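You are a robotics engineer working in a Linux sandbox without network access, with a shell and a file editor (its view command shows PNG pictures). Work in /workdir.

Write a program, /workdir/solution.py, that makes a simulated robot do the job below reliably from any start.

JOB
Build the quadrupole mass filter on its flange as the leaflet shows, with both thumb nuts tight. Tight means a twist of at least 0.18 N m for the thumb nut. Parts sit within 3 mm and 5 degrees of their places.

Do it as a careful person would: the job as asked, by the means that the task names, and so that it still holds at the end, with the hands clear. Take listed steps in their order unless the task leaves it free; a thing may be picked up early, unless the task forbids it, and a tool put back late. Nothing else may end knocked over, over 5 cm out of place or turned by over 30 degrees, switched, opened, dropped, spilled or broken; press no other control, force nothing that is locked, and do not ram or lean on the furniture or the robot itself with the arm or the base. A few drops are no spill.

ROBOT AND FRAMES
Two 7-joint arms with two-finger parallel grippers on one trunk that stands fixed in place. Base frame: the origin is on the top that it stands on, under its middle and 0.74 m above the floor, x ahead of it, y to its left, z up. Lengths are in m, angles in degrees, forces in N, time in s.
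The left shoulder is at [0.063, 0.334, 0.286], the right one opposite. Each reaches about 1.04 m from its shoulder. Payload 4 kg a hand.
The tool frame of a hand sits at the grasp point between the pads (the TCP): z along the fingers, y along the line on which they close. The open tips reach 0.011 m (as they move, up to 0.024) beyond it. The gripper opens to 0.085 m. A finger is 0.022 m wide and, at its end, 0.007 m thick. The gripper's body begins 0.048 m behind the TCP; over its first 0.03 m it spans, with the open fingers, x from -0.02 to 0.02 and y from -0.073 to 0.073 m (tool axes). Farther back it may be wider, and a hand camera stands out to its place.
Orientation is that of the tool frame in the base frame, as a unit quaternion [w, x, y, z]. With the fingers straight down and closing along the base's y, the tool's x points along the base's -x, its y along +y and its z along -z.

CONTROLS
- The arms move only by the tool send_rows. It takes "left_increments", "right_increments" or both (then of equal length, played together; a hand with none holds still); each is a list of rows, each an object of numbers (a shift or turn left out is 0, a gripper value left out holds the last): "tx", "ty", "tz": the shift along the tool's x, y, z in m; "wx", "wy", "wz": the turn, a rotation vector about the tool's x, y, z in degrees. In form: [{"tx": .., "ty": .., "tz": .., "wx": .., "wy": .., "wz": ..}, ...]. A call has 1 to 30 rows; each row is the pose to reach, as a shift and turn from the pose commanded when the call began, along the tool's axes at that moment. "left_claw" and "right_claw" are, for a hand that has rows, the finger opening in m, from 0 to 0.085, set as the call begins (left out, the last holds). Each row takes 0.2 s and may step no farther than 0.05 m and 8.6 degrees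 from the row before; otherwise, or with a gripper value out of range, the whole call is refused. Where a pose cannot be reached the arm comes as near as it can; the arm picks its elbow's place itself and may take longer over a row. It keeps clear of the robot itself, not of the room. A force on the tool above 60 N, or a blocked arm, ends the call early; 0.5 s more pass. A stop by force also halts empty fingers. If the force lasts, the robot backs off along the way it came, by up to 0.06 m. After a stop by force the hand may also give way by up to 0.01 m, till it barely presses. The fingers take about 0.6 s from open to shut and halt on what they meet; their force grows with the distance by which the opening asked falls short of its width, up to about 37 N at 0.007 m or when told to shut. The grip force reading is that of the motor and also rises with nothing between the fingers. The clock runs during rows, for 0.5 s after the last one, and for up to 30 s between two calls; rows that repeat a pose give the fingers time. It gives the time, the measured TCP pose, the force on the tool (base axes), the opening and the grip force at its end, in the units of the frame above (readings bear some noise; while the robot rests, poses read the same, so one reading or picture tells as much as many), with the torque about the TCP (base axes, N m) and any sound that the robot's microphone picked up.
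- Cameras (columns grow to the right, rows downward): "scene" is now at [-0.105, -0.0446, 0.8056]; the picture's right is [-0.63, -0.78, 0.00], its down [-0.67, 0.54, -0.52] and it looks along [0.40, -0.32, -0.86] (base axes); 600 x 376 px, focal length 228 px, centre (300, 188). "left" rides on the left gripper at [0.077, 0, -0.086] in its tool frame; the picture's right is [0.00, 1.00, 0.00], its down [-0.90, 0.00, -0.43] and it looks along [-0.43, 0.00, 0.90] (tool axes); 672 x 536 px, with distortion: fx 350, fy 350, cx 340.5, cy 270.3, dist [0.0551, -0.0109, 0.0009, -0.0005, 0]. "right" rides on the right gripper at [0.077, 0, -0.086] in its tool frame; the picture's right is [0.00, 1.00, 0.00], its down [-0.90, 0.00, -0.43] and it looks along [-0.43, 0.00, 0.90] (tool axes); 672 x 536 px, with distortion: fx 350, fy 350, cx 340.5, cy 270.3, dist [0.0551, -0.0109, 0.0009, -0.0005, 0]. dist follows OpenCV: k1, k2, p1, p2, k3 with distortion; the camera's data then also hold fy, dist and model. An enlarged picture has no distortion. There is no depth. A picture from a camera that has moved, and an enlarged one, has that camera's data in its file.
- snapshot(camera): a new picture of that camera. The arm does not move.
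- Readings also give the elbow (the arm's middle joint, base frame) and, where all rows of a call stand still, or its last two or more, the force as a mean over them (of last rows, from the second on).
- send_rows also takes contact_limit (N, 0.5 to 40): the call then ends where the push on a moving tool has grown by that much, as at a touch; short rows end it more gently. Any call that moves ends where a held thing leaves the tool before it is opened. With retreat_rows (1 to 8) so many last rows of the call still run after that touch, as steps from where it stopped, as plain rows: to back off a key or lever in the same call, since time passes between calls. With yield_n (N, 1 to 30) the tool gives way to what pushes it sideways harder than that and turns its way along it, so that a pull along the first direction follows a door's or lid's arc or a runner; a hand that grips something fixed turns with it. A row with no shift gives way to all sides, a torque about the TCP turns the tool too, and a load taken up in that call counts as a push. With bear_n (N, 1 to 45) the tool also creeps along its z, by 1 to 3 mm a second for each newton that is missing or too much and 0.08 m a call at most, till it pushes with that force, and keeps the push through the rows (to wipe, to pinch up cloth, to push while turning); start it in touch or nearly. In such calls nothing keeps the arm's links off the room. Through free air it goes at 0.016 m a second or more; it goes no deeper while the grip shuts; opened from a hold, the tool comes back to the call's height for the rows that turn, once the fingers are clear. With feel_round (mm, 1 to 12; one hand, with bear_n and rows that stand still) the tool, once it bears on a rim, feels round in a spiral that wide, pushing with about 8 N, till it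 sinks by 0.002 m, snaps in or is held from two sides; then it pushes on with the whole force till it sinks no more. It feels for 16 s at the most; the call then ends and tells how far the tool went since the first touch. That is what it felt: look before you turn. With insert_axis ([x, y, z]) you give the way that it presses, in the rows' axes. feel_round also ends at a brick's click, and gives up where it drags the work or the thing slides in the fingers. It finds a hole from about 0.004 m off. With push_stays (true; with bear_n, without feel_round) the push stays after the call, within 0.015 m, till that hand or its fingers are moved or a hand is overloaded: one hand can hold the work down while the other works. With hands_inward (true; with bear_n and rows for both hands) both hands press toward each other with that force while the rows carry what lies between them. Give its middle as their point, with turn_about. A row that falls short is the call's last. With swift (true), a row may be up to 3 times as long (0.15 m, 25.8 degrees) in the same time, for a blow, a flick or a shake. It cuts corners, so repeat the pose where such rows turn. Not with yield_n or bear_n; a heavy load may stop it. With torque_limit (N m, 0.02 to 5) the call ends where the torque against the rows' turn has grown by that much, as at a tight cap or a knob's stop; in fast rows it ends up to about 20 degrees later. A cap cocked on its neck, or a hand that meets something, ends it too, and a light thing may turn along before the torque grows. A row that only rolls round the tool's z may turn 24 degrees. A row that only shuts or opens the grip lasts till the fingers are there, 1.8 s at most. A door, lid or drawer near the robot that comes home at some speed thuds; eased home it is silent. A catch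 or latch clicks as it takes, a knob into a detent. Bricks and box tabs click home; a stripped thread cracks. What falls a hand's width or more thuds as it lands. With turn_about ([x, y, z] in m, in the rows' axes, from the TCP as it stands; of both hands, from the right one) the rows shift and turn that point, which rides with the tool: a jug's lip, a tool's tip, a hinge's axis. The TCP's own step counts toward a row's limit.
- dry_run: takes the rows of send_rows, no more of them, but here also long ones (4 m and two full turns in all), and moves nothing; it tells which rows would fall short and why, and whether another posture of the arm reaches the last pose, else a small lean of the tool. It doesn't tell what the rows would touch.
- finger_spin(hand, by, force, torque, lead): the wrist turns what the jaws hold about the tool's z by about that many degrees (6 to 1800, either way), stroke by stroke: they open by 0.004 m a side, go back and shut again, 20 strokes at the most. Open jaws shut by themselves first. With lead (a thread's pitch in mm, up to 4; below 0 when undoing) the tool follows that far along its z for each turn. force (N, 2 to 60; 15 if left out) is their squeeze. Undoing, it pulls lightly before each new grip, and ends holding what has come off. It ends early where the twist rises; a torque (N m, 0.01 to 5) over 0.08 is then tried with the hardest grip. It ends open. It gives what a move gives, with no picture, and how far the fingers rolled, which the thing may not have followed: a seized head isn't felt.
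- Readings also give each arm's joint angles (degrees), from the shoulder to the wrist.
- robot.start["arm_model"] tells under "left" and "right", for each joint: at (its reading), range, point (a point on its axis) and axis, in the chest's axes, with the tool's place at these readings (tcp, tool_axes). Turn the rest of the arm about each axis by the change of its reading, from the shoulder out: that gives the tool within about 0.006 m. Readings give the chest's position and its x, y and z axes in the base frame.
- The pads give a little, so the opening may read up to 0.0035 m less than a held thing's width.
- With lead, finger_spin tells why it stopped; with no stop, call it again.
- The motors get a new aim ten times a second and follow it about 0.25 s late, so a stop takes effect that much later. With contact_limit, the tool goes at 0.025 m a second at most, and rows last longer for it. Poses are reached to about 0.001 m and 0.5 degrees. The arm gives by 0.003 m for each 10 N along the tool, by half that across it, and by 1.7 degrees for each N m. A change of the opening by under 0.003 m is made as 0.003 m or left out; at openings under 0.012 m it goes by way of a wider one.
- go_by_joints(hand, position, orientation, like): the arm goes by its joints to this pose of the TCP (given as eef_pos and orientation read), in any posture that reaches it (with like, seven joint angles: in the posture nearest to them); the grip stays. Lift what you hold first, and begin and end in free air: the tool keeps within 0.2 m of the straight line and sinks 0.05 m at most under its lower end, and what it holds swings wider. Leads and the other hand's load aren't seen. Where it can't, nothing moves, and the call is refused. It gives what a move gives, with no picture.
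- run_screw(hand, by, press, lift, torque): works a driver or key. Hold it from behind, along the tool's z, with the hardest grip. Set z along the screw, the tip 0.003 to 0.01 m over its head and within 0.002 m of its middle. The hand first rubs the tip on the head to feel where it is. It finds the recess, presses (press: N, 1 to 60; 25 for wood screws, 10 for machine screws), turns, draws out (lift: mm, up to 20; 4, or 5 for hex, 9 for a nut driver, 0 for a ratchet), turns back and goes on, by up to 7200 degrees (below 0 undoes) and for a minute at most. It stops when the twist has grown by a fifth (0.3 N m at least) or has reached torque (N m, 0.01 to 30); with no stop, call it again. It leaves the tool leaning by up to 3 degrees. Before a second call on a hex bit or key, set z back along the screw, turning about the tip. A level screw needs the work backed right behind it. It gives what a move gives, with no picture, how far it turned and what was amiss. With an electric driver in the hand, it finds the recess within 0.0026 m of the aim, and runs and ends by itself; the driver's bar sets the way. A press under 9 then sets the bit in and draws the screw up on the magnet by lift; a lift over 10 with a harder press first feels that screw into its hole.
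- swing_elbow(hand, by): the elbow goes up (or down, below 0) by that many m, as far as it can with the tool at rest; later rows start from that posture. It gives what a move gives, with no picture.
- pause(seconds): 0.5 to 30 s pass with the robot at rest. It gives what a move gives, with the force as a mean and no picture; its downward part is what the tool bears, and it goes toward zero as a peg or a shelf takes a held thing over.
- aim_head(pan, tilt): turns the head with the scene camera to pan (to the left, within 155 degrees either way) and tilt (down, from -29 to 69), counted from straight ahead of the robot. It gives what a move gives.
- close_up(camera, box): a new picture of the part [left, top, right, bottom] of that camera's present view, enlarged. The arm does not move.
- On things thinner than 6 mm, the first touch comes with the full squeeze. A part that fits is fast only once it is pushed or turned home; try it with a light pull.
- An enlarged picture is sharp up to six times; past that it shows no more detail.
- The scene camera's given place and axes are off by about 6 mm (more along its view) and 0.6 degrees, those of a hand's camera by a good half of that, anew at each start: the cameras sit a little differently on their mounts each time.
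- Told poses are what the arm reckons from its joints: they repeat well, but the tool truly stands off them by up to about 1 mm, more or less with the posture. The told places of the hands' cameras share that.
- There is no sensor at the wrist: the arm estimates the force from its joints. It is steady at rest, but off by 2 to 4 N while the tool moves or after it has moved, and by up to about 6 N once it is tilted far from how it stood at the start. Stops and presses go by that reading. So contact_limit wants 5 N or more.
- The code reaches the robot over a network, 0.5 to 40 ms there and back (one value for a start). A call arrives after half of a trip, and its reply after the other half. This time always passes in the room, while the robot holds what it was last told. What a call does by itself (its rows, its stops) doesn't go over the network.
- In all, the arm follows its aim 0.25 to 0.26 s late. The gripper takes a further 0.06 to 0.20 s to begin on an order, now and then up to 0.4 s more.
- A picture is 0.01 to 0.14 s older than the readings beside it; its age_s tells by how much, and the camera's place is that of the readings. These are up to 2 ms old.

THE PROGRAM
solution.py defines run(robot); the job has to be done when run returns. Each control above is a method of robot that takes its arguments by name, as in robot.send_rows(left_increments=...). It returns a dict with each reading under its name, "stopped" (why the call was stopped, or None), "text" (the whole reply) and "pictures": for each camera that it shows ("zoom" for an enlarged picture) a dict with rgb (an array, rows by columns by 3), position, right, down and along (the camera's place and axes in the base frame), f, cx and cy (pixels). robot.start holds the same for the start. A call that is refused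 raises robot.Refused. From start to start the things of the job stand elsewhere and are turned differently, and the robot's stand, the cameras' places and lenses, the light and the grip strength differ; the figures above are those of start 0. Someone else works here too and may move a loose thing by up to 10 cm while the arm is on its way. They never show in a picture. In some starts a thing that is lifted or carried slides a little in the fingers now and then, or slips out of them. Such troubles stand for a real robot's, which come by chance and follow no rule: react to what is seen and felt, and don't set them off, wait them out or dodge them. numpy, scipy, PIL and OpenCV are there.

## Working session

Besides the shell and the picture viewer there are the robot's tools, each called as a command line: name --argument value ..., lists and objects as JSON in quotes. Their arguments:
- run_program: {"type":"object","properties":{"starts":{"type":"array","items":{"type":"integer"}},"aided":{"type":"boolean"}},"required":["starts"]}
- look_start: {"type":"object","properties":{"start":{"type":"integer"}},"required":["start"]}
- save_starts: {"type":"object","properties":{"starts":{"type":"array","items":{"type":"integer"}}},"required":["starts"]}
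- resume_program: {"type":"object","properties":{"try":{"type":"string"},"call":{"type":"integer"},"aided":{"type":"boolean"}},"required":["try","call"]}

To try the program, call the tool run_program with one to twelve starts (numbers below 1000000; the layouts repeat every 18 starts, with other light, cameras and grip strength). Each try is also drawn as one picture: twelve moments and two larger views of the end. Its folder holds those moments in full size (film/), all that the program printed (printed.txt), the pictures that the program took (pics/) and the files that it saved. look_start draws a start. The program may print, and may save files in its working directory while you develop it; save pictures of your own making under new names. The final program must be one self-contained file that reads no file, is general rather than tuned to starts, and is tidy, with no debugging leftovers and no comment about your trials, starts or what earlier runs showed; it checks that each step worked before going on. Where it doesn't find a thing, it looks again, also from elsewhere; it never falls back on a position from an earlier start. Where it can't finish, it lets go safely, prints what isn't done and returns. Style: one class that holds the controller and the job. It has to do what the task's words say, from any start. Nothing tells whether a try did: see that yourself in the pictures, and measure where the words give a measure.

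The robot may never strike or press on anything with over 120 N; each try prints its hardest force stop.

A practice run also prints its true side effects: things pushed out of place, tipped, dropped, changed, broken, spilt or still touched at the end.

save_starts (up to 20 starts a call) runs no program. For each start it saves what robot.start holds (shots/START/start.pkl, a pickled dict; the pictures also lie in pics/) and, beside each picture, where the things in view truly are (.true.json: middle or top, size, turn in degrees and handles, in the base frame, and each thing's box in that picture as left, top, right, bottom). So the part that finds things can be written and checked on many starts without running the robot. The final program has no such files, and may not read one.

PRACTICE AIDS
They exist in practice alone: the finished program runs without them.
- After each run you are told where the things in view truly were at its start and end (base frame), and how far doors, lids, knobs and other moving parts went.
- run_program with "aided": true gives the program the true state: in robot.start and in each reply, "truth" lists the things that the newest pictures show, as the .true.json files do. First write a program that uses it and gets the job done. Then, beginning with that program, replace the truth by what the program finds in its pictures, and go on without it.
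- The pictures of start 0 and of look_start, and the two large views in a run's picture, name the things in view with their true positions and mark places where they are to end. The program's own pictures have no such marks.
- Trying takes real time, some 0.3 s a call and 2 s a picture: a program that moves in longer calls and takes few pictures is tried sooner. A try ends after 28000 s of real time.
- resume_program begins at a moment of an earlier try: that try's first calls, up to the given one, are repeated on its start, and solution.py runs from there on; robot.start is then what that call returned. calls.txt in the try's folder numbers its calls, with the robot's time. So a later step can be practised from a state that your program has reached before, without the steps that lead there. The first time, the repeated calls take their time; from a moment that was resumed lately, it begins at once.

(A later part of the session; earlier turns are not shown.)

```bash
cd /workdir && ls runs/062_start311/pics | wc -l; ls runs/062_start311/pics | grep -v json | tail -60 | tr '\n' ' '; sed -n '/    def grips(/,/    def carry_to_flange(/p' solution.py
```

```text
500
727_zoom.png 730_zoom.png 739_zoom.png 742_zoom.png 746_zoom.png 749_zoom.png 792_zoom.png 795_zoom.png 798_zoom.png 802_zoom.png 805_zoom.png 808_zoom.png 811_zoom.png 815_zoom.png 821_zoom.png 824_zoom.png 829_zoom.png 832_zoom.png 835_zoom.png 838_zoom.png 843_zoom.png 846_zoom.png 849_zoom.png 852_zoom.png 856_zoom.png 860_zoom.png 863_zoom.png 866_zoom.png 870_zoom.png 873_zoom.png 876_zoom.png 879_zoom.png 882_zoom.png 885_zoom.png 888_zoom.png 891_zoom.png 894_zoom.png 898_zoom.png 905_zoom.png 908_zoom.png 911_zoom.png 917_zoom.png 920_zoom.png 923_zoom.png 927_zoom.png 930_zoom.png 933_zoom.png 936_zoom.png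 939_zoom.png 942_zoom.png 947_zoom.png 950_zoom.png 953_zoom.png 956_zoom.png 959_zoom.png 962_zoom.png 966_zoom.png 969_zoom.png 972_zoom.png 975_zoom.png     def grips(kind):
        """Ways to hold a part: a cost, and the tool's pose in the part's frame.

        The lean of a long part is hard to make out if the camera sees it from its end.
        """
        model = PARTS[kind]
        rim = (4 if kind == "nut" else 2) * MM
        axis = np.outer(np.arange(rim, model.height - rim + 0.1 * MM, 0.5 * MM), UP)
        offsets = (0, 2, -2, 4.5, -4.5, 7, -7) if model.round else (0, 12, -12, 33, -33)
        leans = (0, 12, -12, 24, -24, 36, -36, 48, -48) + (60, -60, 72, -72, 90) * model.round
        for lean, offset, (rank, depth) in product(leans, offsets, enumerate(model.depths)):
            axes, tip = down(0, lean), np.array([offset * MM, 0, model.height - depth])
            cost = 0.4 * rank + abs(lean) / (30 if lean > 0 else 16) + abs(offset) / (3 if model.round else 25)
            if model.round:
                x, _, z = ((axis - tip) @ axes).T
                bite = 0.5 * np.sum((np.abs(x) < 10 * MM) & (z < -MM))
                cost += 6 / min(bite, 8) + 3 * (model.long and 20 < lean < 55) if bite > 3 else np.inf
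            if cost < np.inf and (depth > 0 or depth + 11 * MM * abs(axes[0, 2]) > 5.5 * MM):
                yield cost, frame(tip - axes[:, 2] * fingertip(model.width), axes)

    @staticmethod
    def spins(kind):
        return [frame(axes=turn("z", degrees)) for degrees in range(0, 360, 15 if PARTS[kind].round else 180)]

    @staticmethod
    def above(tool, height):
        """The tool drawn back upward, in the plane between its fingers."""
        return shifted(tool, height * unit(UP - tool[:3, 1] * tool[2, 1]))

    def placings(self, hand, step, grip):
        """Ways to bring a part so held to its seat, the best first: a cost, its spin, and how high it is let go."""
        model, options, others = PARTS[step.kind], [], self.obstacles()
        own = hand_solids(model.width, model.width + 7 * MM)
        lowest = (THREAD_START - 3 * MM if step.kind == "nut" else step.seat[2] + MM)
        heights = lowest + np.array([0, 2, 4, 7, 10, 13, 16, 20, 24, 28, 34, 42, 52, 65, 80, 100, 130]) * MM
        heights = np.r_[heights[heights < step.entry], step.entry + 10 * MM]
        for spin in self.spins(step.kind):
            tools = [self.flange @ frame(np.r_[step.seat[:2], height]) @ spin @ grip for height in heights]
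            strain = max(self.strain(hand, tools[0]), self.strain(hand, tools[-1]))
            if strain < np.inf:
                gap = np.minimum.accumulate(gaps(tools, own, others).min(1)[::-1])[::-1]
                costs = np.where((gap > MM) & (heights <= step.latest), strain + (heights - lowest) / 0.04, np.inf)
                costs += 1.5 * np.exp(-gap / (2 * MM))
                options.append((costs.min(), spin, heights[costs.argmin()]))
        return sorted((option for option in options if option[0] < np.inf), key=lambda option: option[0])

    def attitudes(self, kind, grip):
        """Ways to put a part so held on the table: a cost, and its pose over the origin.

        It may stand, lie on its side, or lean so far toward its underside that it tips onto it.
        """
        model, own = PARTS[kind], hand_solids(PARTS[kind].width, PARTS[kind].width + 7 * MM)
        for tilt in (0,) + (90, -90) * model.round + (35, -35, 55, -55) * (not model.either_way):
            rest = frame(axes=turn("y", tilt)) @ frame(-model.height / 2 * UP)
            sunk = gaps([rest], np.array(SOLIDS[kind]), TABLE[None]).min()
            fall = max(0, sunk - gaps([rest @ grip], own, TABLE[None]).min())
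            lean = angle((rest @ grip)[:3, 2], -UP)
            if lean < 80 and fall < 15 * MM:
                yield abs(tilt) / 25 + (lean / 50) ** 2 + 150 * fall, shifted(rest, (fall - sunk) * UP)

    def grasps(self, parts, step, detour):
        """Ways to take one of the parts, the best first.

        With a direct grasp the part can go into its seat; with any other it has to be set down first, at the
        cost of a detour. Each way is worked out only when it is the cheapest left: first its hand, then its opening.
        """
        model, queue, known, order = PARTS[step.kind], [], {}, count()

        def offer(cost, **details):
            if cost < np.inf:
                heappush(queue, (cost, next(order), SimpleNamespace(**details)))

        def onward(hand, hold):
            if (hand, id(hold)) not in known:
                seats = self.placings(hand, step, hold) if angle(hold[:3, 2], -UP) < (75 if model.long else 50) else []
                known[hand, id(hold)] = [min((option[0] for option in options), default=np.inf)
                                         for options in (seats, self.attitudes(step.kind, hold))]
            return known[hand, id(hold)]

        same, over = np.eye(4), flipped(step.kind, np.eye(4))
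        for one, (cost, hold) in product(parts, self.grips(step.kind)):
            lever = abs(carry(hold, fingertip(model.width) * UP)[2] - model.height / 2) * norm(one.pose[:2, 2])
            for end in (same, over):
                if (one.pose @ end)[2, 2] > -0.6:
                    offer(cost + 60 * lever - one.merit, part=one, end=end if model.either_way else same,
                          hold=hold if model.either_way else end @ hold)
        while queue:
            cost, _, grasp = heappop(queue)
            if hasattr(grasp, "opening"):
                yield grasp
            elif hasattr(grasp, "hand"):
                tools = [self.above(grasp.part.pose @ grasp.grip, height * MM) for height in (0, 7, 16, 30, 50)]
                for play, extra in ((12 * MM, 0), (6 * MM, 0.7), (3.5 * MM, 2.5)):
                    gap = gaps(tools, hand_solids(model.width, model.width + play), self.obstacles(grasp.part)).min(0)
                    if gap.min() > 0 and self.strain(grasp.hand, tools[-1]) < np.inf:
                        seat, table = onward(grasp.hand, grasp.hold)
                        direct = seat < np.inf
                        extra += 1.5 * np.exp(-gap / (2 * MM)).sum() + (seat if direct else table + detour)
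                        offer(cost + extra, opening=model.width + play, direct=direct, **vars(grasp))
            else:
                for spin, hand in product(self.spins(step.kind), SHOULDER):
                    grip = grasp.end @ spin @ grasp.hold
                    tool = grasp.part.pose @ grip
                    if tool[2, 2] < -0.55:
                        extra = self.strain(hand, tool) + 0.5 * (hand in self.parked) + 2 * abs(tool[2, 1])
                        offer(cost + extra, hand=hand, grip=grip, **vars(grasp))

    def approach(self, parts, step, detour):
        """Brings a hand over one of the parts and gives the grasp, once a close look agrees with it.

        Gives None if there is no way to take any of them.
        """
        model, refused = PARTS[step.kind], list(self.missed)
        for _ in range(6):
            for grasp in self.grasps(parts, step, detour):
                one, tool = grasp.part, grasp.part.pose @ grasp.grip
                if len(refused) < 100 and not any(alike(tool, other, 8 * MM) for other in refused):
                    if self.travel(grasp.hand, self.above(tool, 50 * MM), [tool], grasp.opening):
                        break
                    refused.append(tool)
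            else:
                return None
            picture = self.look(grasp.hand, outline(one.kind, one.pose), (10 if one.pose[2, 2] > 0.99 else 22) * MM)
            looks = [self.suited(picture, one.kind, one.pose)] + one.looks
            fit = self.fit_part(looks, one.kind, one.pose, 1.5, 2 if model.round else 4)
            if fit.support > 0.48:
                one.pose = fit.pose
            elif not one.looks:
                parts = [other for other in parts if other is not one]
                self.forget(one)
                if not parts:
                    raise RuntimeError(f"the {step.kind} is not where it was seen")
                continue
            if alike(one.pose @ grasp.grip, tool, 2.5 * MM):
                return grasp
            parts = [one]
        raise RuntimeError(f"the looks at the {step.kind} do not agree")

    def sweep(self, one, axes, way):
        """The tool's poses as its shut fingers come down behind a part and push it along a way; None without room."""
        fingers, body, others = hand_solids(0, 0), placed(SOLIDS[one.kind], one.pose), self.obstacles(one)
        ahead, backs = unit(way), np.arange(0.09, -0.01, -0.003)
        for depth in np.array([45, 28, 12, 7, 4, 2, 0.7, -2, -6]) * MM:
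            tip = middle_of(one.kind, one.pose) + (11 * MM * norm(axes[:2, 2]) - depth) * UP
            tool = frame(tip - fingertip(0) * axes[:, 2], axes)
            if gaps([tool], fingers, TABLE[None]).min() < 0.5 * MM:
                continue
            met = gaps([shifted(tool, -back * ahead) for back in backs], fingers, body).min(1) < -1.2 * MM
            behind = shifted(tool, -(backs[met.argmax()] + 9 * MM) * ahead)
            descent = [shifted(behind, height * UP) for height in (0.04, 0.025, 0.01, 0)]
            stops = descent + [shifted(behind, share * (way + 8 * MM * ahead)) for share in np.linspace(0.1, 1, 10)]
            if met.any() and gaps(descent, fingers, body).min() > MM and gaps(stops, fingers, others).min() > 0.5 * MM:
                return stops
        return None

    def push(self, one):
        """Pushes a part to where there is more room; one that is hemmed in just so far that it rests in another way."""
        middle, others, options = middle_of(one.kind, one.pose), self.obstacles(one)[1:], []
        for bearing, length in product(range(0, 360, 10), (0.025, 0.05, 0.09)):
            way = length * turn("z", bearing)[:, 0]
            slid = [shifted(one.pose, share * way + 2 * MM * UP) for share in np.linspace(0.1, 1, 7)]
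            jam = max(0, -gaps(slid, np.array(SOLIDS[one.kind]), others).min())
            if jam < 4 * MM or length < 0.05:
                room = gaps([frame(middle + way)], solid(-10, 150, radius=120)[None], others).min()
                aside = max(abs((middle + way - self.flange[:3, 3])[1] + 0.02) - 0.07, 0)
                cost = 60 * aside - 40 * room + 400 * jam + 4 * (length < 0.05) + 2 * self.dice.random()
                for hand, quarter, lean in product(SHOULDER, range(0, 360, 90), (0, 15, 35)):
                    axes = down(bearing + quarter, lean)
                    options.append((cost + self.strain(hand, frame(middle, axes)) + lean / 25, hand, axes, way))
        for cost, hand, axes, way in sorted(options, key=lambda option: option[0])[:600]:
            stops = cost < np.inf and self.sweep(one, axes, way)
            if stops and self.travel(hand, stops[0], stops[1:], opening=0):
                self.move(hand, stops[3], 0.004, contact_limit=8)
                self.move(hand, shifted(self.aim[hand], (stops[-1] - stops[3])[:3, 3]), 0.005, contact_limit=12)
                self.move(hand, shifted(self.aim[hand], -5 * MM * unit(way)))
                self.rise(hand)
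                self.forget(one)
                self.astray[one.kind] = middle + way
                return
        raise RuntimeError(f"there is no way to take the {one.kind}")

    def take(self, grasp):
        """Goes down to a part and shuts the fingers on it.

        Where a thin one leaves them little to hold, they go down until they brush what is under it.
        """
        hand, one, model = grasp.hand, grasp.part, PARTS[grasp.part.kind]
        shallow = model.height < 5 * MM and abs(carry(grasp.hold, fingertip(model.width) * UP)[2] - 1.5 * MM) < 2 * MM
        tool = shifted(one.pose @ grasp.grip, -1.8 * MM * shallow * UP)
        self.missed.append(tool)
        self.move(hand, self.above(tool, 25 * MM))
        self.move(hand, tool, 0.005, contact_limit=8)
        if distance(self.tool(hand), tool) > 2.5 * MM:
            raise RuntimeError(f"the fingers met something on their way to the {one.kind}")
        self.move(hand, self.aim[hand], opening=0 if model.round else model.width - 12 * MM)
        self.forget(one)
        if abs(self.now[hand + "_gripper_width"] - model.width) > 2.5 * MM:
            self.move(hand, self.aim[hand], opening=grasp.opening)
            raise RuntimeError(f"the fingers did not shut on the {one.kind}")
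        self.held, self.missed = SimpleNamespace(kind=one.kind, hand=hand, pose=inv(grasp.hold)), []

    def carry_to_flange(self, step):
```

View /workdir/runs/062_start311/film.png

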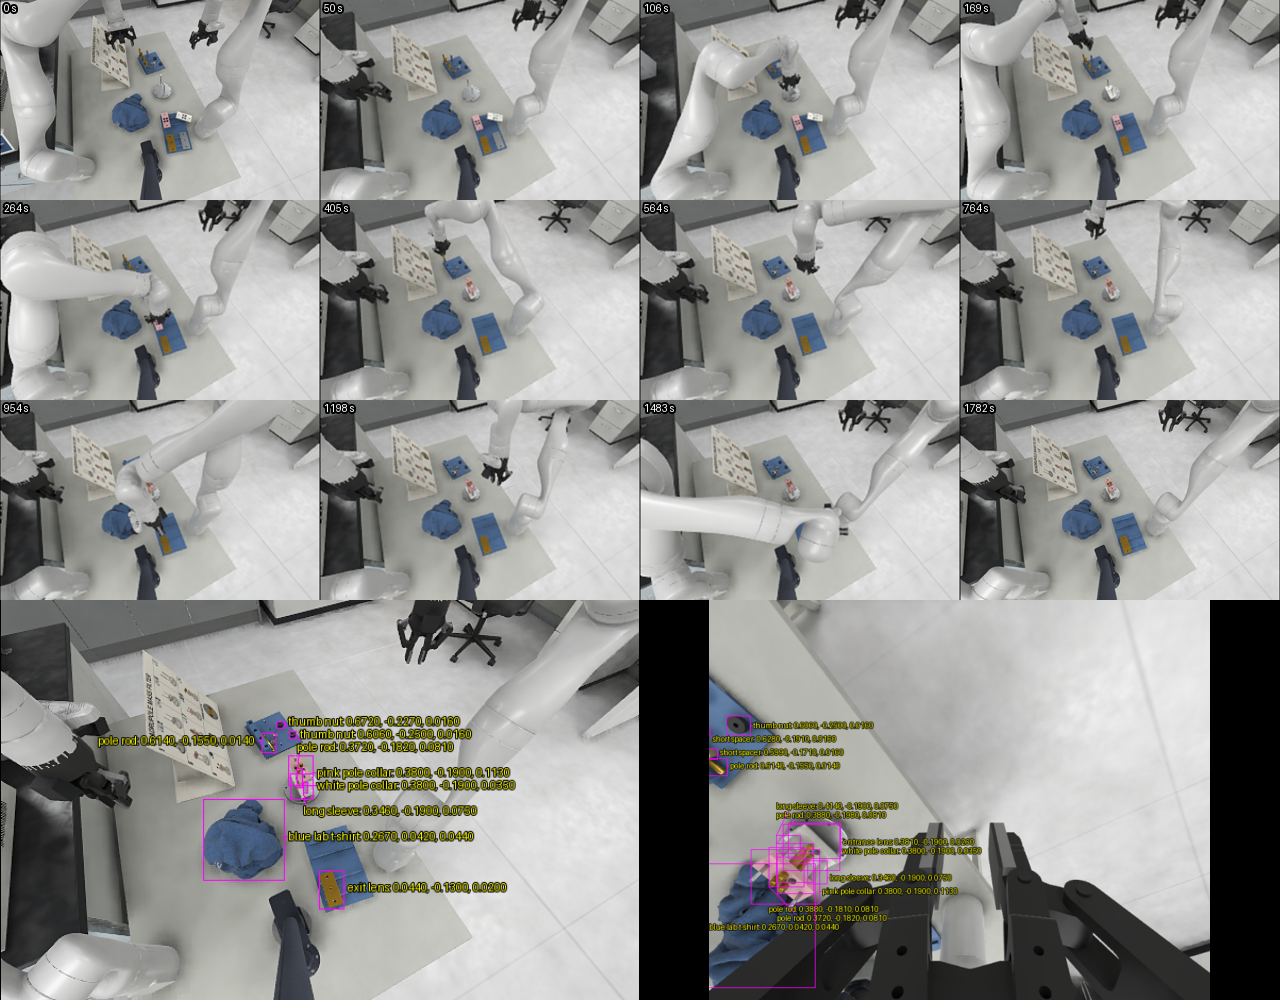

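```bash
cd /workdir; cmp solution.py /tmp/final_v3.py && echo same; wc -l dev/p*.py; cat runs/062_start311/printed.txt; cat dev/p4_hand.py
```

```text
same
  288 dev/p0_head.py
   25 dev/p0_init.py
  236 dev/p1_vision.py
  155 dev/p2_motion.py
  445 dev/p3_look.py
  339 dev/p4_hand.py
  173 dev/p5_job.py
 1661 total
Setback: the rod slipped out of the fingers.
Setback: there is no way to take the rod.
Setback: there is no way to take the rod.
Setback: the rod is not where it was seen.
Setback: the rod is not where it was seen.
Setback: there is no way to take the rod.
Setback: the rod is not where it was seen.
Setback: the rod is not where it was seen.
Setback: there is no way to take the rod.
Setback: the rod is not where it was seen.
Setback: there is no way to take the rod.
Setback: the fingers met something on their way to the rod.
Setback: there is no way to take the rod.
Not finished: the rod is not in its seat. Still to do: rod, spacer, spacer, exit lens, nut, nut, tightening the nuts.

    # ---- Taking and putting ----

    @staticmethod
    def grips(kind):
        """Ways to hold a part: a cost, and the tool's pose in the part's frame.

        The lean of a long part is hard to make out if the camera sees it from its end.
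        """
        model = PARTS[kind]
        rim = (4 if kind == "nut" else 2) * MM
        axis = np.outer(np.arange(rim, model.height - rim + 0.1 * MM, 0.5 * MM), UP)
        offsets = (0, 2, -2, 4.5, -4.5, 7, -7) if model.round else (0, 12, -12, 33, -33)
        leans = (0, 12, -12, 24, -24, 36, -36, 48, -48) + (60, -60, 72, -72, 90) * model.round
        for lean, offset, (rank, depth) in product(leans, offsets, enumerate(model.depths)):
            axes, tip = down(0, lean), np.array([offset * MM, 0, model.height - depth])
            cost = 0.4 * rank + abs(lean) / (30 if lean > 0 else 16) + abs(offset) / (3 if model.round else 25)
            if model.round:
                x, _, z = ((axis - tip) @ axes).T
                bite = 0.5 * np.sum((np.abs(x) < 10 * MM) & (z < -MM))
                cost += 6 / min(bite, 8) + 3 * (model.long and 20 < lean < 55) if bite > 3 else np.inf
            if cost < np.inf and (depth > 0 or depth + 11 * MM * abs(axes[0, 2]) > 5.5 * MM):
                yield cost, frame(tip - axes[:, 2] * fingertip(model.width), axes)

    @staticmethod
    def spins(kind):
        return [frame(axes=turn("z", degrees)) for degrees in range(0, 360, 15 if PARTS[kind].round else 180)]

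    @staticmethod
    def above(tool, height):
        """The tool drawn back upward, in the plane between its fingers."""
        return shifted(tool, height * unit(UP - tool[:3, 1] * tool[2, 1]))

    def placings(self, hand, step, grip):
        """Ways to bring a part so held to its seat, the best first: a cost, its spin, and how high it is let go."""
        model, options, others = PARTS[step.kind], [], self.obstacles()
        own = hand_solids(model.width, model.width + 7 * MM)
        lowest = (THREAD_START - 3 * MM if step.kind == "nut" else step.seat[2] + MM)
        heights = lowest + np.array([0, 2, 4, 7, 10, 13, 16, 20, 24, 28, 34, 42, 52, 65, 80, 100, 130]) * MM
        heights = np.r_[heights[heights < step.entry], step.entry + 10 * MM]
        for spin in self.spins(step.kind):
            tools = [self.flange @ frame(np.r_[step.seat[:2], height]) @ spin @ grip for height in heights]
            strain = max(self.strain(hand, tools[0]), self.strain(hand, tools[-1]))
            if strain < np.inf:
                gap = np.minimum.accumulate(gaps(tools, own, others).min(1)[::-1])[::-1]
                costs = np.where((gap > MM) & (heights <= step.latest), strain + (heights - lowest) / 0.04, np.inf)
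                costs += 1.5 * np.exp(-gap / (2 * MM))
                options.append((costs.min(), spin, heights[costs.argmin()]))
        return sorted((option for option in options if option[0] < np.inf), key=lambda option: option[0])

    def attitudes(self, kind, grip):
        """Ways to put a part so held on the table: a cost, and its pose over the origin.

        It may stand, lie on its side, or lean so far toward its underside that it tips onto it.
        """
        model, own = PARTS[kind], hand_solids(PARTS[kind].width, PARTS[kind].width + 7 * MM)
        for tilt in (0,) + (90, -90) * model.round + (35, -35, 55, -55) * (not model.either_way):
            rest = frame(axes=turn("y", tilt)) @ frame(-model.height / 2 * UP)
            sunk = gaps([rest], np.array(SOLIDS[kind]), TABLE[None]).min()
            fall = max(0, sunk - gaps([rest @ grip], own, TABLE[None]).min())
            lean = angle((rest @ grip)[:3, 2], -UP)
            if lean < 80 and fall < 15 * MM:
                yield abs(tilt) / 25 + (lean / 50) ** 2 + 150 * fall, shifted(rest, (fall - sunk) * UP)

    def grasps(self, parts, step, detour):
        """Ways to take one of the parts, the best first.

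        With a direct grasp the part can go into its seat; with any other it has to be set down first, at the
        cost of a detour. Each way is worked out only when it is the cheapest left: first its hand, then its opening.
        """
        model, queue, known, order = PARTS[step.kind], [], {}, count()

        def offer(cost, **details):
            if cost < np.inf:
                heappush(queue, (cost, next(order), SimpleNamespace(**details)))

        def onward(hand, hold):
            if (hand, id(hold)) not in known:
                seats = self.placings(hand, step, hold) if angle(hold[:3, 2], -UP) < (75 if model.long else 50) else []
                known[hand, id(hold)] = [min((option[0] for option in options), default=np.inf)
                                         for options in (seats, self.attitudes(step.kind, hold))]
            return known[hand, id(hold)]

        same, over = np.eye(4), flipped(step.kind, np.eye(4))
        for one, (cost, hold) in product(parts, self.grips(step.kind)):
            lever = abs(carry(hold, fingertip(model.width) * UP)[2] - model.height / 2) * norm(one.pose[:2, 2])
            for end in (same, over):
                if (one.pose @ end)[2, 2] > -0.6:
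                    offer(cost + 60 * lever - one.merit, part=one, end=end if model.either_way else same,
                          hold=hold if model.either_way else end @ hold)
        while queue:
            cost, _, grasp = heappop(queue)
            if hasattr(grasp, "opening"):
                yield grasp
            elif hasattr(grasp, "hand"):
                tools = [self.above(grasp.part.pose @ grasp.grip, height * MM) for height in (0, 7, 16, 30, 50)]
                for play, extra in ((12 * MM, 0), (6 * MM, 0.7), (3.5 * MM, 2.5)):
                    gap = gaps(tools, hand_solids(model.width, model.width + play), self.obstacles(grasp.part)).min(0)
                    if gap.min() > 0 and self.strain(grasp.hand, tools[-1]) < np.inf:
                        seat, table = onward(grasp.hand, grasp.hold)
                        direct = seat < np.inf
                        extra += 1.5 * np.exp(-gap / (2 * MM)).sum() + (seat if direct else table + detour)
                        offer(cost + extra, opening=model.width + play, direct=direct, **vars(grasp))
            else:
                for spin, hand in product(self.spins(step.kind), SHOULDER):
                    grip = grasp.end @ spin @ grasp.hold
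                    tool = grasp.part.pose @ grip
                    if tool[2, 2] < -0.55:
                        extra = self.strain(hand, tool) + 0.5 * (hand in self.parked) + 2 * abs(tool[2, 1])
                        offer(cost + extra, hand=hand, grip=grip, **vars(grasp))

    def approach(self, parts, step, detour):
        """Brings a hand over one of the parts and gives the grasp, once a close look agrees with it.

        Gives None if there is no way to take any of them.
        """
        model, refused = PARTS[step.kind], list(self.missed)
        for _ in range(6):
            for grasp in self.grasps(parts, step, detour):
                one, tool = grasp.part, grasp.part.pose @ grasp.grip
                if len(refused) < 100 and not any(alike(tool, other, 8 * MM) for other in refused):
                    if self.travel(grasp.hand, self.above(tool, 50 * MM), [tool], grasp.opening):
                        break
                    refused.append(tool)
            else:
                return None
            picture = self.look(grasp.hand, outline(one.kind, one.pose), (10 if one.pose[2, 2] > 0.99 else 22) * MM)
            looks = [self.suited(picture, one.kind, one.pose)] + one.looks
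            fit = self.fit_part(looks, one.kind, one.pose, 1.5, 2 if model.round else 4)
            if fit.support > 0.48:
                one.pose = fit.pose
            elif not one.looks:
                parts = [other for other in parts if other is not one]
                self.forget(one)
                if not parts:
                    raise RuntimeError(f"the {step.kind} is not where it was seen")
                continue
            if alike(one.pose @ grasp.grip, tool, 2.5 * MM):
                return grasp
            parts = [one]
        raise RuntimeError(f"the looks at the {step.kind} do not agree")

    def sweep(self, one, axes, way):
        """The tool's poses as its shut fingers come down behind a part and push it along a way; None without room."""
        fingers, body, others = hand_solids(0, 0), placed(SOLIDS[one.kind], one.pose), self.obstacles(one)
        ahead, backs = unit(way), np.arange(0.09, -0.01, -0.003)
        for depth in np.array([45, 28, 12, 7, 4, 2, 0.7, -2, -6]) * MM:
            tip = middle_of(one.kind, one.pose) + (11 * MM * norm(axes[:2, 2]) - depth) * UP
            tool = frame(tip - fingertip(0) * axes[:, 2], axes)
            if gaps([tool], fingers, TABLE[None]).min() < 0.5 * MM:
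                continue
            met = gaps([shifted(tool, -back * ahead) for back in backs], fingers, body).min(1) < -1.2 * MM
            behind = shifted(tool, -(backs[met.argmax()] + 9 * MM) * ahead)
            descent = [shifted(behind, height * UP) for height in (0.04, 0.025, 0.01, 0)]
            stops = descent + [shifted(behind, share * (way + 8 * MM * ahead)) for share in np.linspace(0.1, 1, 10)]
            if met.any() and gaps(descent, fingers, body).min() > MM and gaps(stops, fingers, others).min() > 0.5 * MM:
                return stops
        return None

    def push(self, one):
        """Pushes a part to where there is more room; one that is hemmed in just so far that it rests in another way."""
        middle, others, options = middle_of(one.kind, one.pose), self.obstacles(one)[1:], []
        for bearing, length in product(range(0, 360, 10), (0.025, 0.05, 0.09)):
            way = length * turn("z", bearing)[:, 0]
            slid = [shifted(one.pose, share * way + 2 * MM * UP) for share in np.linspace(0.1, 1, 7)]
            jam = max(0, -gaps(slid, np.array(SOLIDS[one.kind]), others).min())
            if jam < 4 * MM or length < 0.05:
                room = gaps([frame(middle + way)], solid(-10, 150, radius=120)[None], others).min()
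                aside = max(abs((middle + way - self.flange[:3, 3])[1] + 0.02) - 0.07, 0)
                cost = 60 * aside - 40 * room + 400 * jam + 4 * (length < 0.05) + 2 * self.dice.random()
                for hand, quarter, lean in product(SHOULDER, range(0, 360, 90), (0, 15, 35)):
                    axes = down(bearing + quarter, lean)
                    options.append((cost + self.strain(hand, frame(middle, axes)) + lean / 25, hand, axes, way))
        for cost, hand, axes, way in sorted(options, key=lambda option: option[0])[:600]:
            stops = cost < np.inf and self.sweep(one, axes, way)
            if stops and self.travel(hand, stops[0], stops[1:], opening=0):
                self.move(hand, stops[3], 0.004, contact_limit=8)
                self.move(hand, shifted(self.aim[hand], (stops[-1] - stops[3])[:3, 3]), 0.005, contact_limit=12)
                self.move(hand, shifted(self.aim[hand], -5 * MM * unit(way)))
                self.rise(hand)
                self.forget(one)
                self.astray[one.kind] = middle + way
                return
        raise RuntimeError(f"there is no way to take the {one.kind}")

    def take(self, grasp):
        """Goes down to a part and shuts the fingers on it.

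        Where a thin one leaves them little to hold, they go down until they brush what is under it.
        """
        hand, one, model = grasp.hand, grasp.part, PARTS[grasp.part.kind]
        shallow = model.height < 5 * MM and abs(carry(grasp.hold, fingertip(model.width) * UP)[2] - 1.5 * MM) < 2 * MM
        tool = shifted(one.pose @ grasp.grip, -1.8 * MM * shallow * UP)
        self.missed.append(tool)
        self.move(hand, self.above(tool, 25 * MM))
        self.move(hand, tool, 0.005, contact_limit=8)
        if distance(self.tool(hand), tool) > 2.5 * MM:
            raise RuntimeError(f"the fingers met something on their way to the {one.kind}")
        self.move(hand, self.aim[hand], opening=0 if model.round else model.width - 12 * MM)
        self.forget(one)
        if abs(self.now[hand + "_gripper_width"] - model.width) > 2.5 * MM:
            self.move(hand, self.aim[hand], opening=grasp.opening)
            raise RuntimeError(f"the fingers did not shut on the {one.kind}")
        self.held, self.missed = SimpleNamespace(kind=one.kind, hand=hand, pose=inv(grasp.hold)), []

    def carry_to_flange(self, step):
        """Takes the held part to where the camera sees the flange past it, and measures the flange."""
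        hand, model = self.held.hand, PARTS[step.kind]
        own = np.vstack([hand_solids(model.width, model.width)[:7], placed(SOLIDS[step.kind], self.held.pose)])
        for attempt in range(3):
            options, points = [], carry(self.flange, EDGES["flange"][:, :3] * MM)
            for cost, spin, _ in self.placings(hand, step, inv(self.held.pose))[:3]:
                for x, y in product(np.arange(-0.12, 0.13, 0.04), repeat=2):
                    tool = shifted(self.seat_pose(step, spin, 0.18), (x, y, 0.02 * attempt))
                    camera = SimpleNamespace(**{**vars(self.lenses[hand]), "pose": tool @ self.lenses[hand].pose})
                    shown = np.all(np.abs(self.project(camera, points) / camera.centre - 1) < 0.9, axis=1)
                    shown &= self.in_sight(points, camera.pose[:3, 3],
                                           np.vstack([placed(own, tool), self.seated_solids(self.flange)]))
                    way = distance(self.aim[hand], tool) + np.hypot(x, 2 * y)
                    if shown.mean() > 0.4:
                        options.append((cost + self.strain(hand, tool) - 6 * min(shown.mean(), 0.85) + 4 * way, tool))
            options = [tool for cost, tool in sorted(options, key=lambda option: option[0])[:8] if cost < np.inf]
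            there = attempt < 2 and any(self.travel(hand, tool) for tool in options)
            there = there or self.watch(carry(self.flange, 0.06 * UP), 0.36, FLANGE_VIEWS[attempt:], [hand])
            if there and self.measure_flange(hand):
                return
        raise RuntimeError(f"the {step.kind} cannot be brought to the flange")

    def seat_pose(self, step, spin, height, aside=(0, 0)):
        """The tool's pose with the held part over its seat."""
        return self.flange @ frame(np.r_[step.seat[:2] + aside, height]) @ spin @ inv(self.held.pose)

    def held_height(self):
        """How high over the table the held part's underside is; of a plate, at the higher of its holes."""
        pose = inv(self.flange) @ self.tool(self.held.hand) @ self.held.pose
        return pose[2, 3] + abs(pose[2, 0]) * (0 if PARTS[self.held.kind].round else 34 * MM)

    def in_line(self, step):
        """Whether the held part is so near the axis of its seat that to steer it there forces nothing."""
        pose = inv(self.flange) @ self.tool(self.held.hand) @ self.held.pose
        return norm((pose[:3, 3] - step.seat)[:2]) < 7 * MM and angle(pose[:3, 2], UP) < 15

    def ease_past(self, step, spin, edge, attempt):
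        """Lowers the held part past an edge at some height, and tells whether it got past.

        Later attempts aim a little aside. Where the part is caught, it goes on in a small helix.
        """
        def ring(radius, phase):
            return radius * np.array([np.cos(phase), np.sin(phase)])

        if not self.in_line(step):
            return False
        hand, aside = self.held.hand, ring(min(attempt, 1.5) * 0.5 * MM, 2.4 * attempt)
        spin = spin @ frame(axes=turn("z", (0, 0, 0.6, -0.6)[attempt % 4]))
        self.move(hand, self.seat_pose(step, spin, edge + 3 * MM, aside), 3 * MM, contact_limit=10)
        below = self.seat_pose(step, spin, edge - 6 * MM, aside)
        if not self.move(hand, below, 1.5 * MM, contact_limit=6):
            heights = self.held_height() - 0.2 * MM * np.arange(14)
            self.play(hand, [self.seat_pose(step, spin, height, aside + ring(1.1 * MM, 1.1 * i))
                             for i, height in enumerate(heights)] + [self.seat_pose(step, spin, heights[-1], aside)])
            self.move(hand, below, 1.5 * MM, contact_limit=6)
        self.check_grip(hand)
        return self.in_line(step) and self.held_height() < edge - 3.5 * MM

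    def enter(self, step):
        """Starts the held part onto the studs or into its hole; gives its spin and how high it is to be let go."""
        hand = self.held.hand
        for attempt in range(4):
            for _ in range(3):
                for _, spin, release in self.placings(hand, step, inv(self.held.pose))[:8]:
                    hover = self.seat_pose(step, spin, step.entry + 10 * MM)
                    if self.travel(hand, hover, [self.seat_pose(step, spin, release)]):
                        break
                else:
                    raise RuntimeError(f"the {step.kind} cannot go into its seat as it is held")
                self.check_grip(hand)
                if distance(self.seat_pose(step, spin, step.entry + 10 * MM), hover) < 2 * MM:
                    break
            if self.ease_past(step, spin, step.entry, attempt):
                return spin, release
            self.move(hand, shifted(self.aim[hand], 18 * MM * UP), 0.005)
            self.carry_to_flange(step)
        raise RuntimeError(f"the {step.kind} does not go in")

    def feel_home(self, hand):
        """Lets the held part feel its way past an edge that lies too close over its seat for a look to tell."""
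        way = (-UP @ self.aim[hand][:3, :3]).tolist()
        rows = self.rows(hand, [self.aim[hand]] * 3)
        self.now = self.robot.send_rows(**rows, bear_n=8, feel_round=2, insert_axis=way)
        self.aim[hand] = self.tool(hand)

    def lower(self, step, spin, release):
        """Slides the held part down its guide, lets it go and draws the hand clear."""
        hand = self.held.hand
        if step.latest < STUD_STEP < step.entry and self.held_height() > STUD_STEP - 3 * MM:
            any(self.ease_past(step, spin, STUD_STEP, attempt) for attempt in range(8))
        if release < self.held_height() - MM and self.in_line(step):
            self.move(hand, self.seat_pose(step, spin, release), 0.004, contact_limit=8)
        if release - MM < STUD_STEP < step.latest and self.in_line(step):
            self.feel_home(hand)
        self.let_go()
        self.rise(hand)

    def rise(self, hand):
        """Draws a hand straight up: until it and what it holds are over the studs if it is near them, else a little."""
        tool = self.aim[hand]
        lowest = outline(self.held.kind, tool @ self.held.pose)[:, 2].min() if self.held else tool[2, 3] - 0.03
        near = norm((tool - self.flange)[:2, 3]) < 0.12
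        self.move(hand, shifted(tool, UP * max(0.03, near * (0.17 - lowest))))

    def free_spots(self):
        """Poses on the table for the held part, the best first."""
        hand, kind, grip = self.held.hand, self.held.kind, inv(self.held.pose)
        width, others, options = PARTS[kind].width, self.obstacles()[1:], []
        own = np.vstack([hand_solids(width, width + 7 * MM), placed(SOLIDS[kind], self.held.pose)])
        spots = [frame(self.flange[:3, 3] * (1, 1, 0) + (x, y, 0))
                 for x, y in product(np.arange(-0.18, 0.19, 0.03), np.arange(-0.12, 0.04, 0.03))]
        crowding = -gaps(spots, solid(0, 100, radius=50)[None], others).min(1) / 0.02 + self.dice.random(len(spots))
        for (cost, rest), i, yaw in product(self.attitudes(kind, grip), np.argsort(crowding)[:12], range(0, 360, 30)):
            pose = spots[i] @ frame(axes=turn("z", yaw)) @ rest
            cost += crowding[i] + self.strain(hand, pose @ grip)
            if cost < np.inf and gaps([pose @ grip], own, others).min() > 8 * MM:
                options.append((cost, pose))
        return [pose for _, pose in sorted(options, key=lambda option: option[0])]

    def set_down(self):
        """Puts the held part on a free spot of the table, from where it can be taken anew."""
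        with suppress(RuntimeError):
            self.check_grip(self.held.hand)
        hand, kind, grip = self.held.hand, self.held.kind, inv(self.held.pose)
        for pose in self.free_spots()[:60]:
            if self.travel(hand, shifted(pose @ grip, 30 * MM * UP), [pose @ grip]):
                self.move(hand, shifted(pose @ grip, -2 * MM * UP), 0.004, contact_limit=6)
                break
        else:
            self.move(hand, shifted(self.aim[hand], -self.aim[hand][2, 3] * UP), 0.004, contact_limit=6)
        self.astray[kind] = self.let_go()
        self.released.pop()
        self.rise(hand)
```

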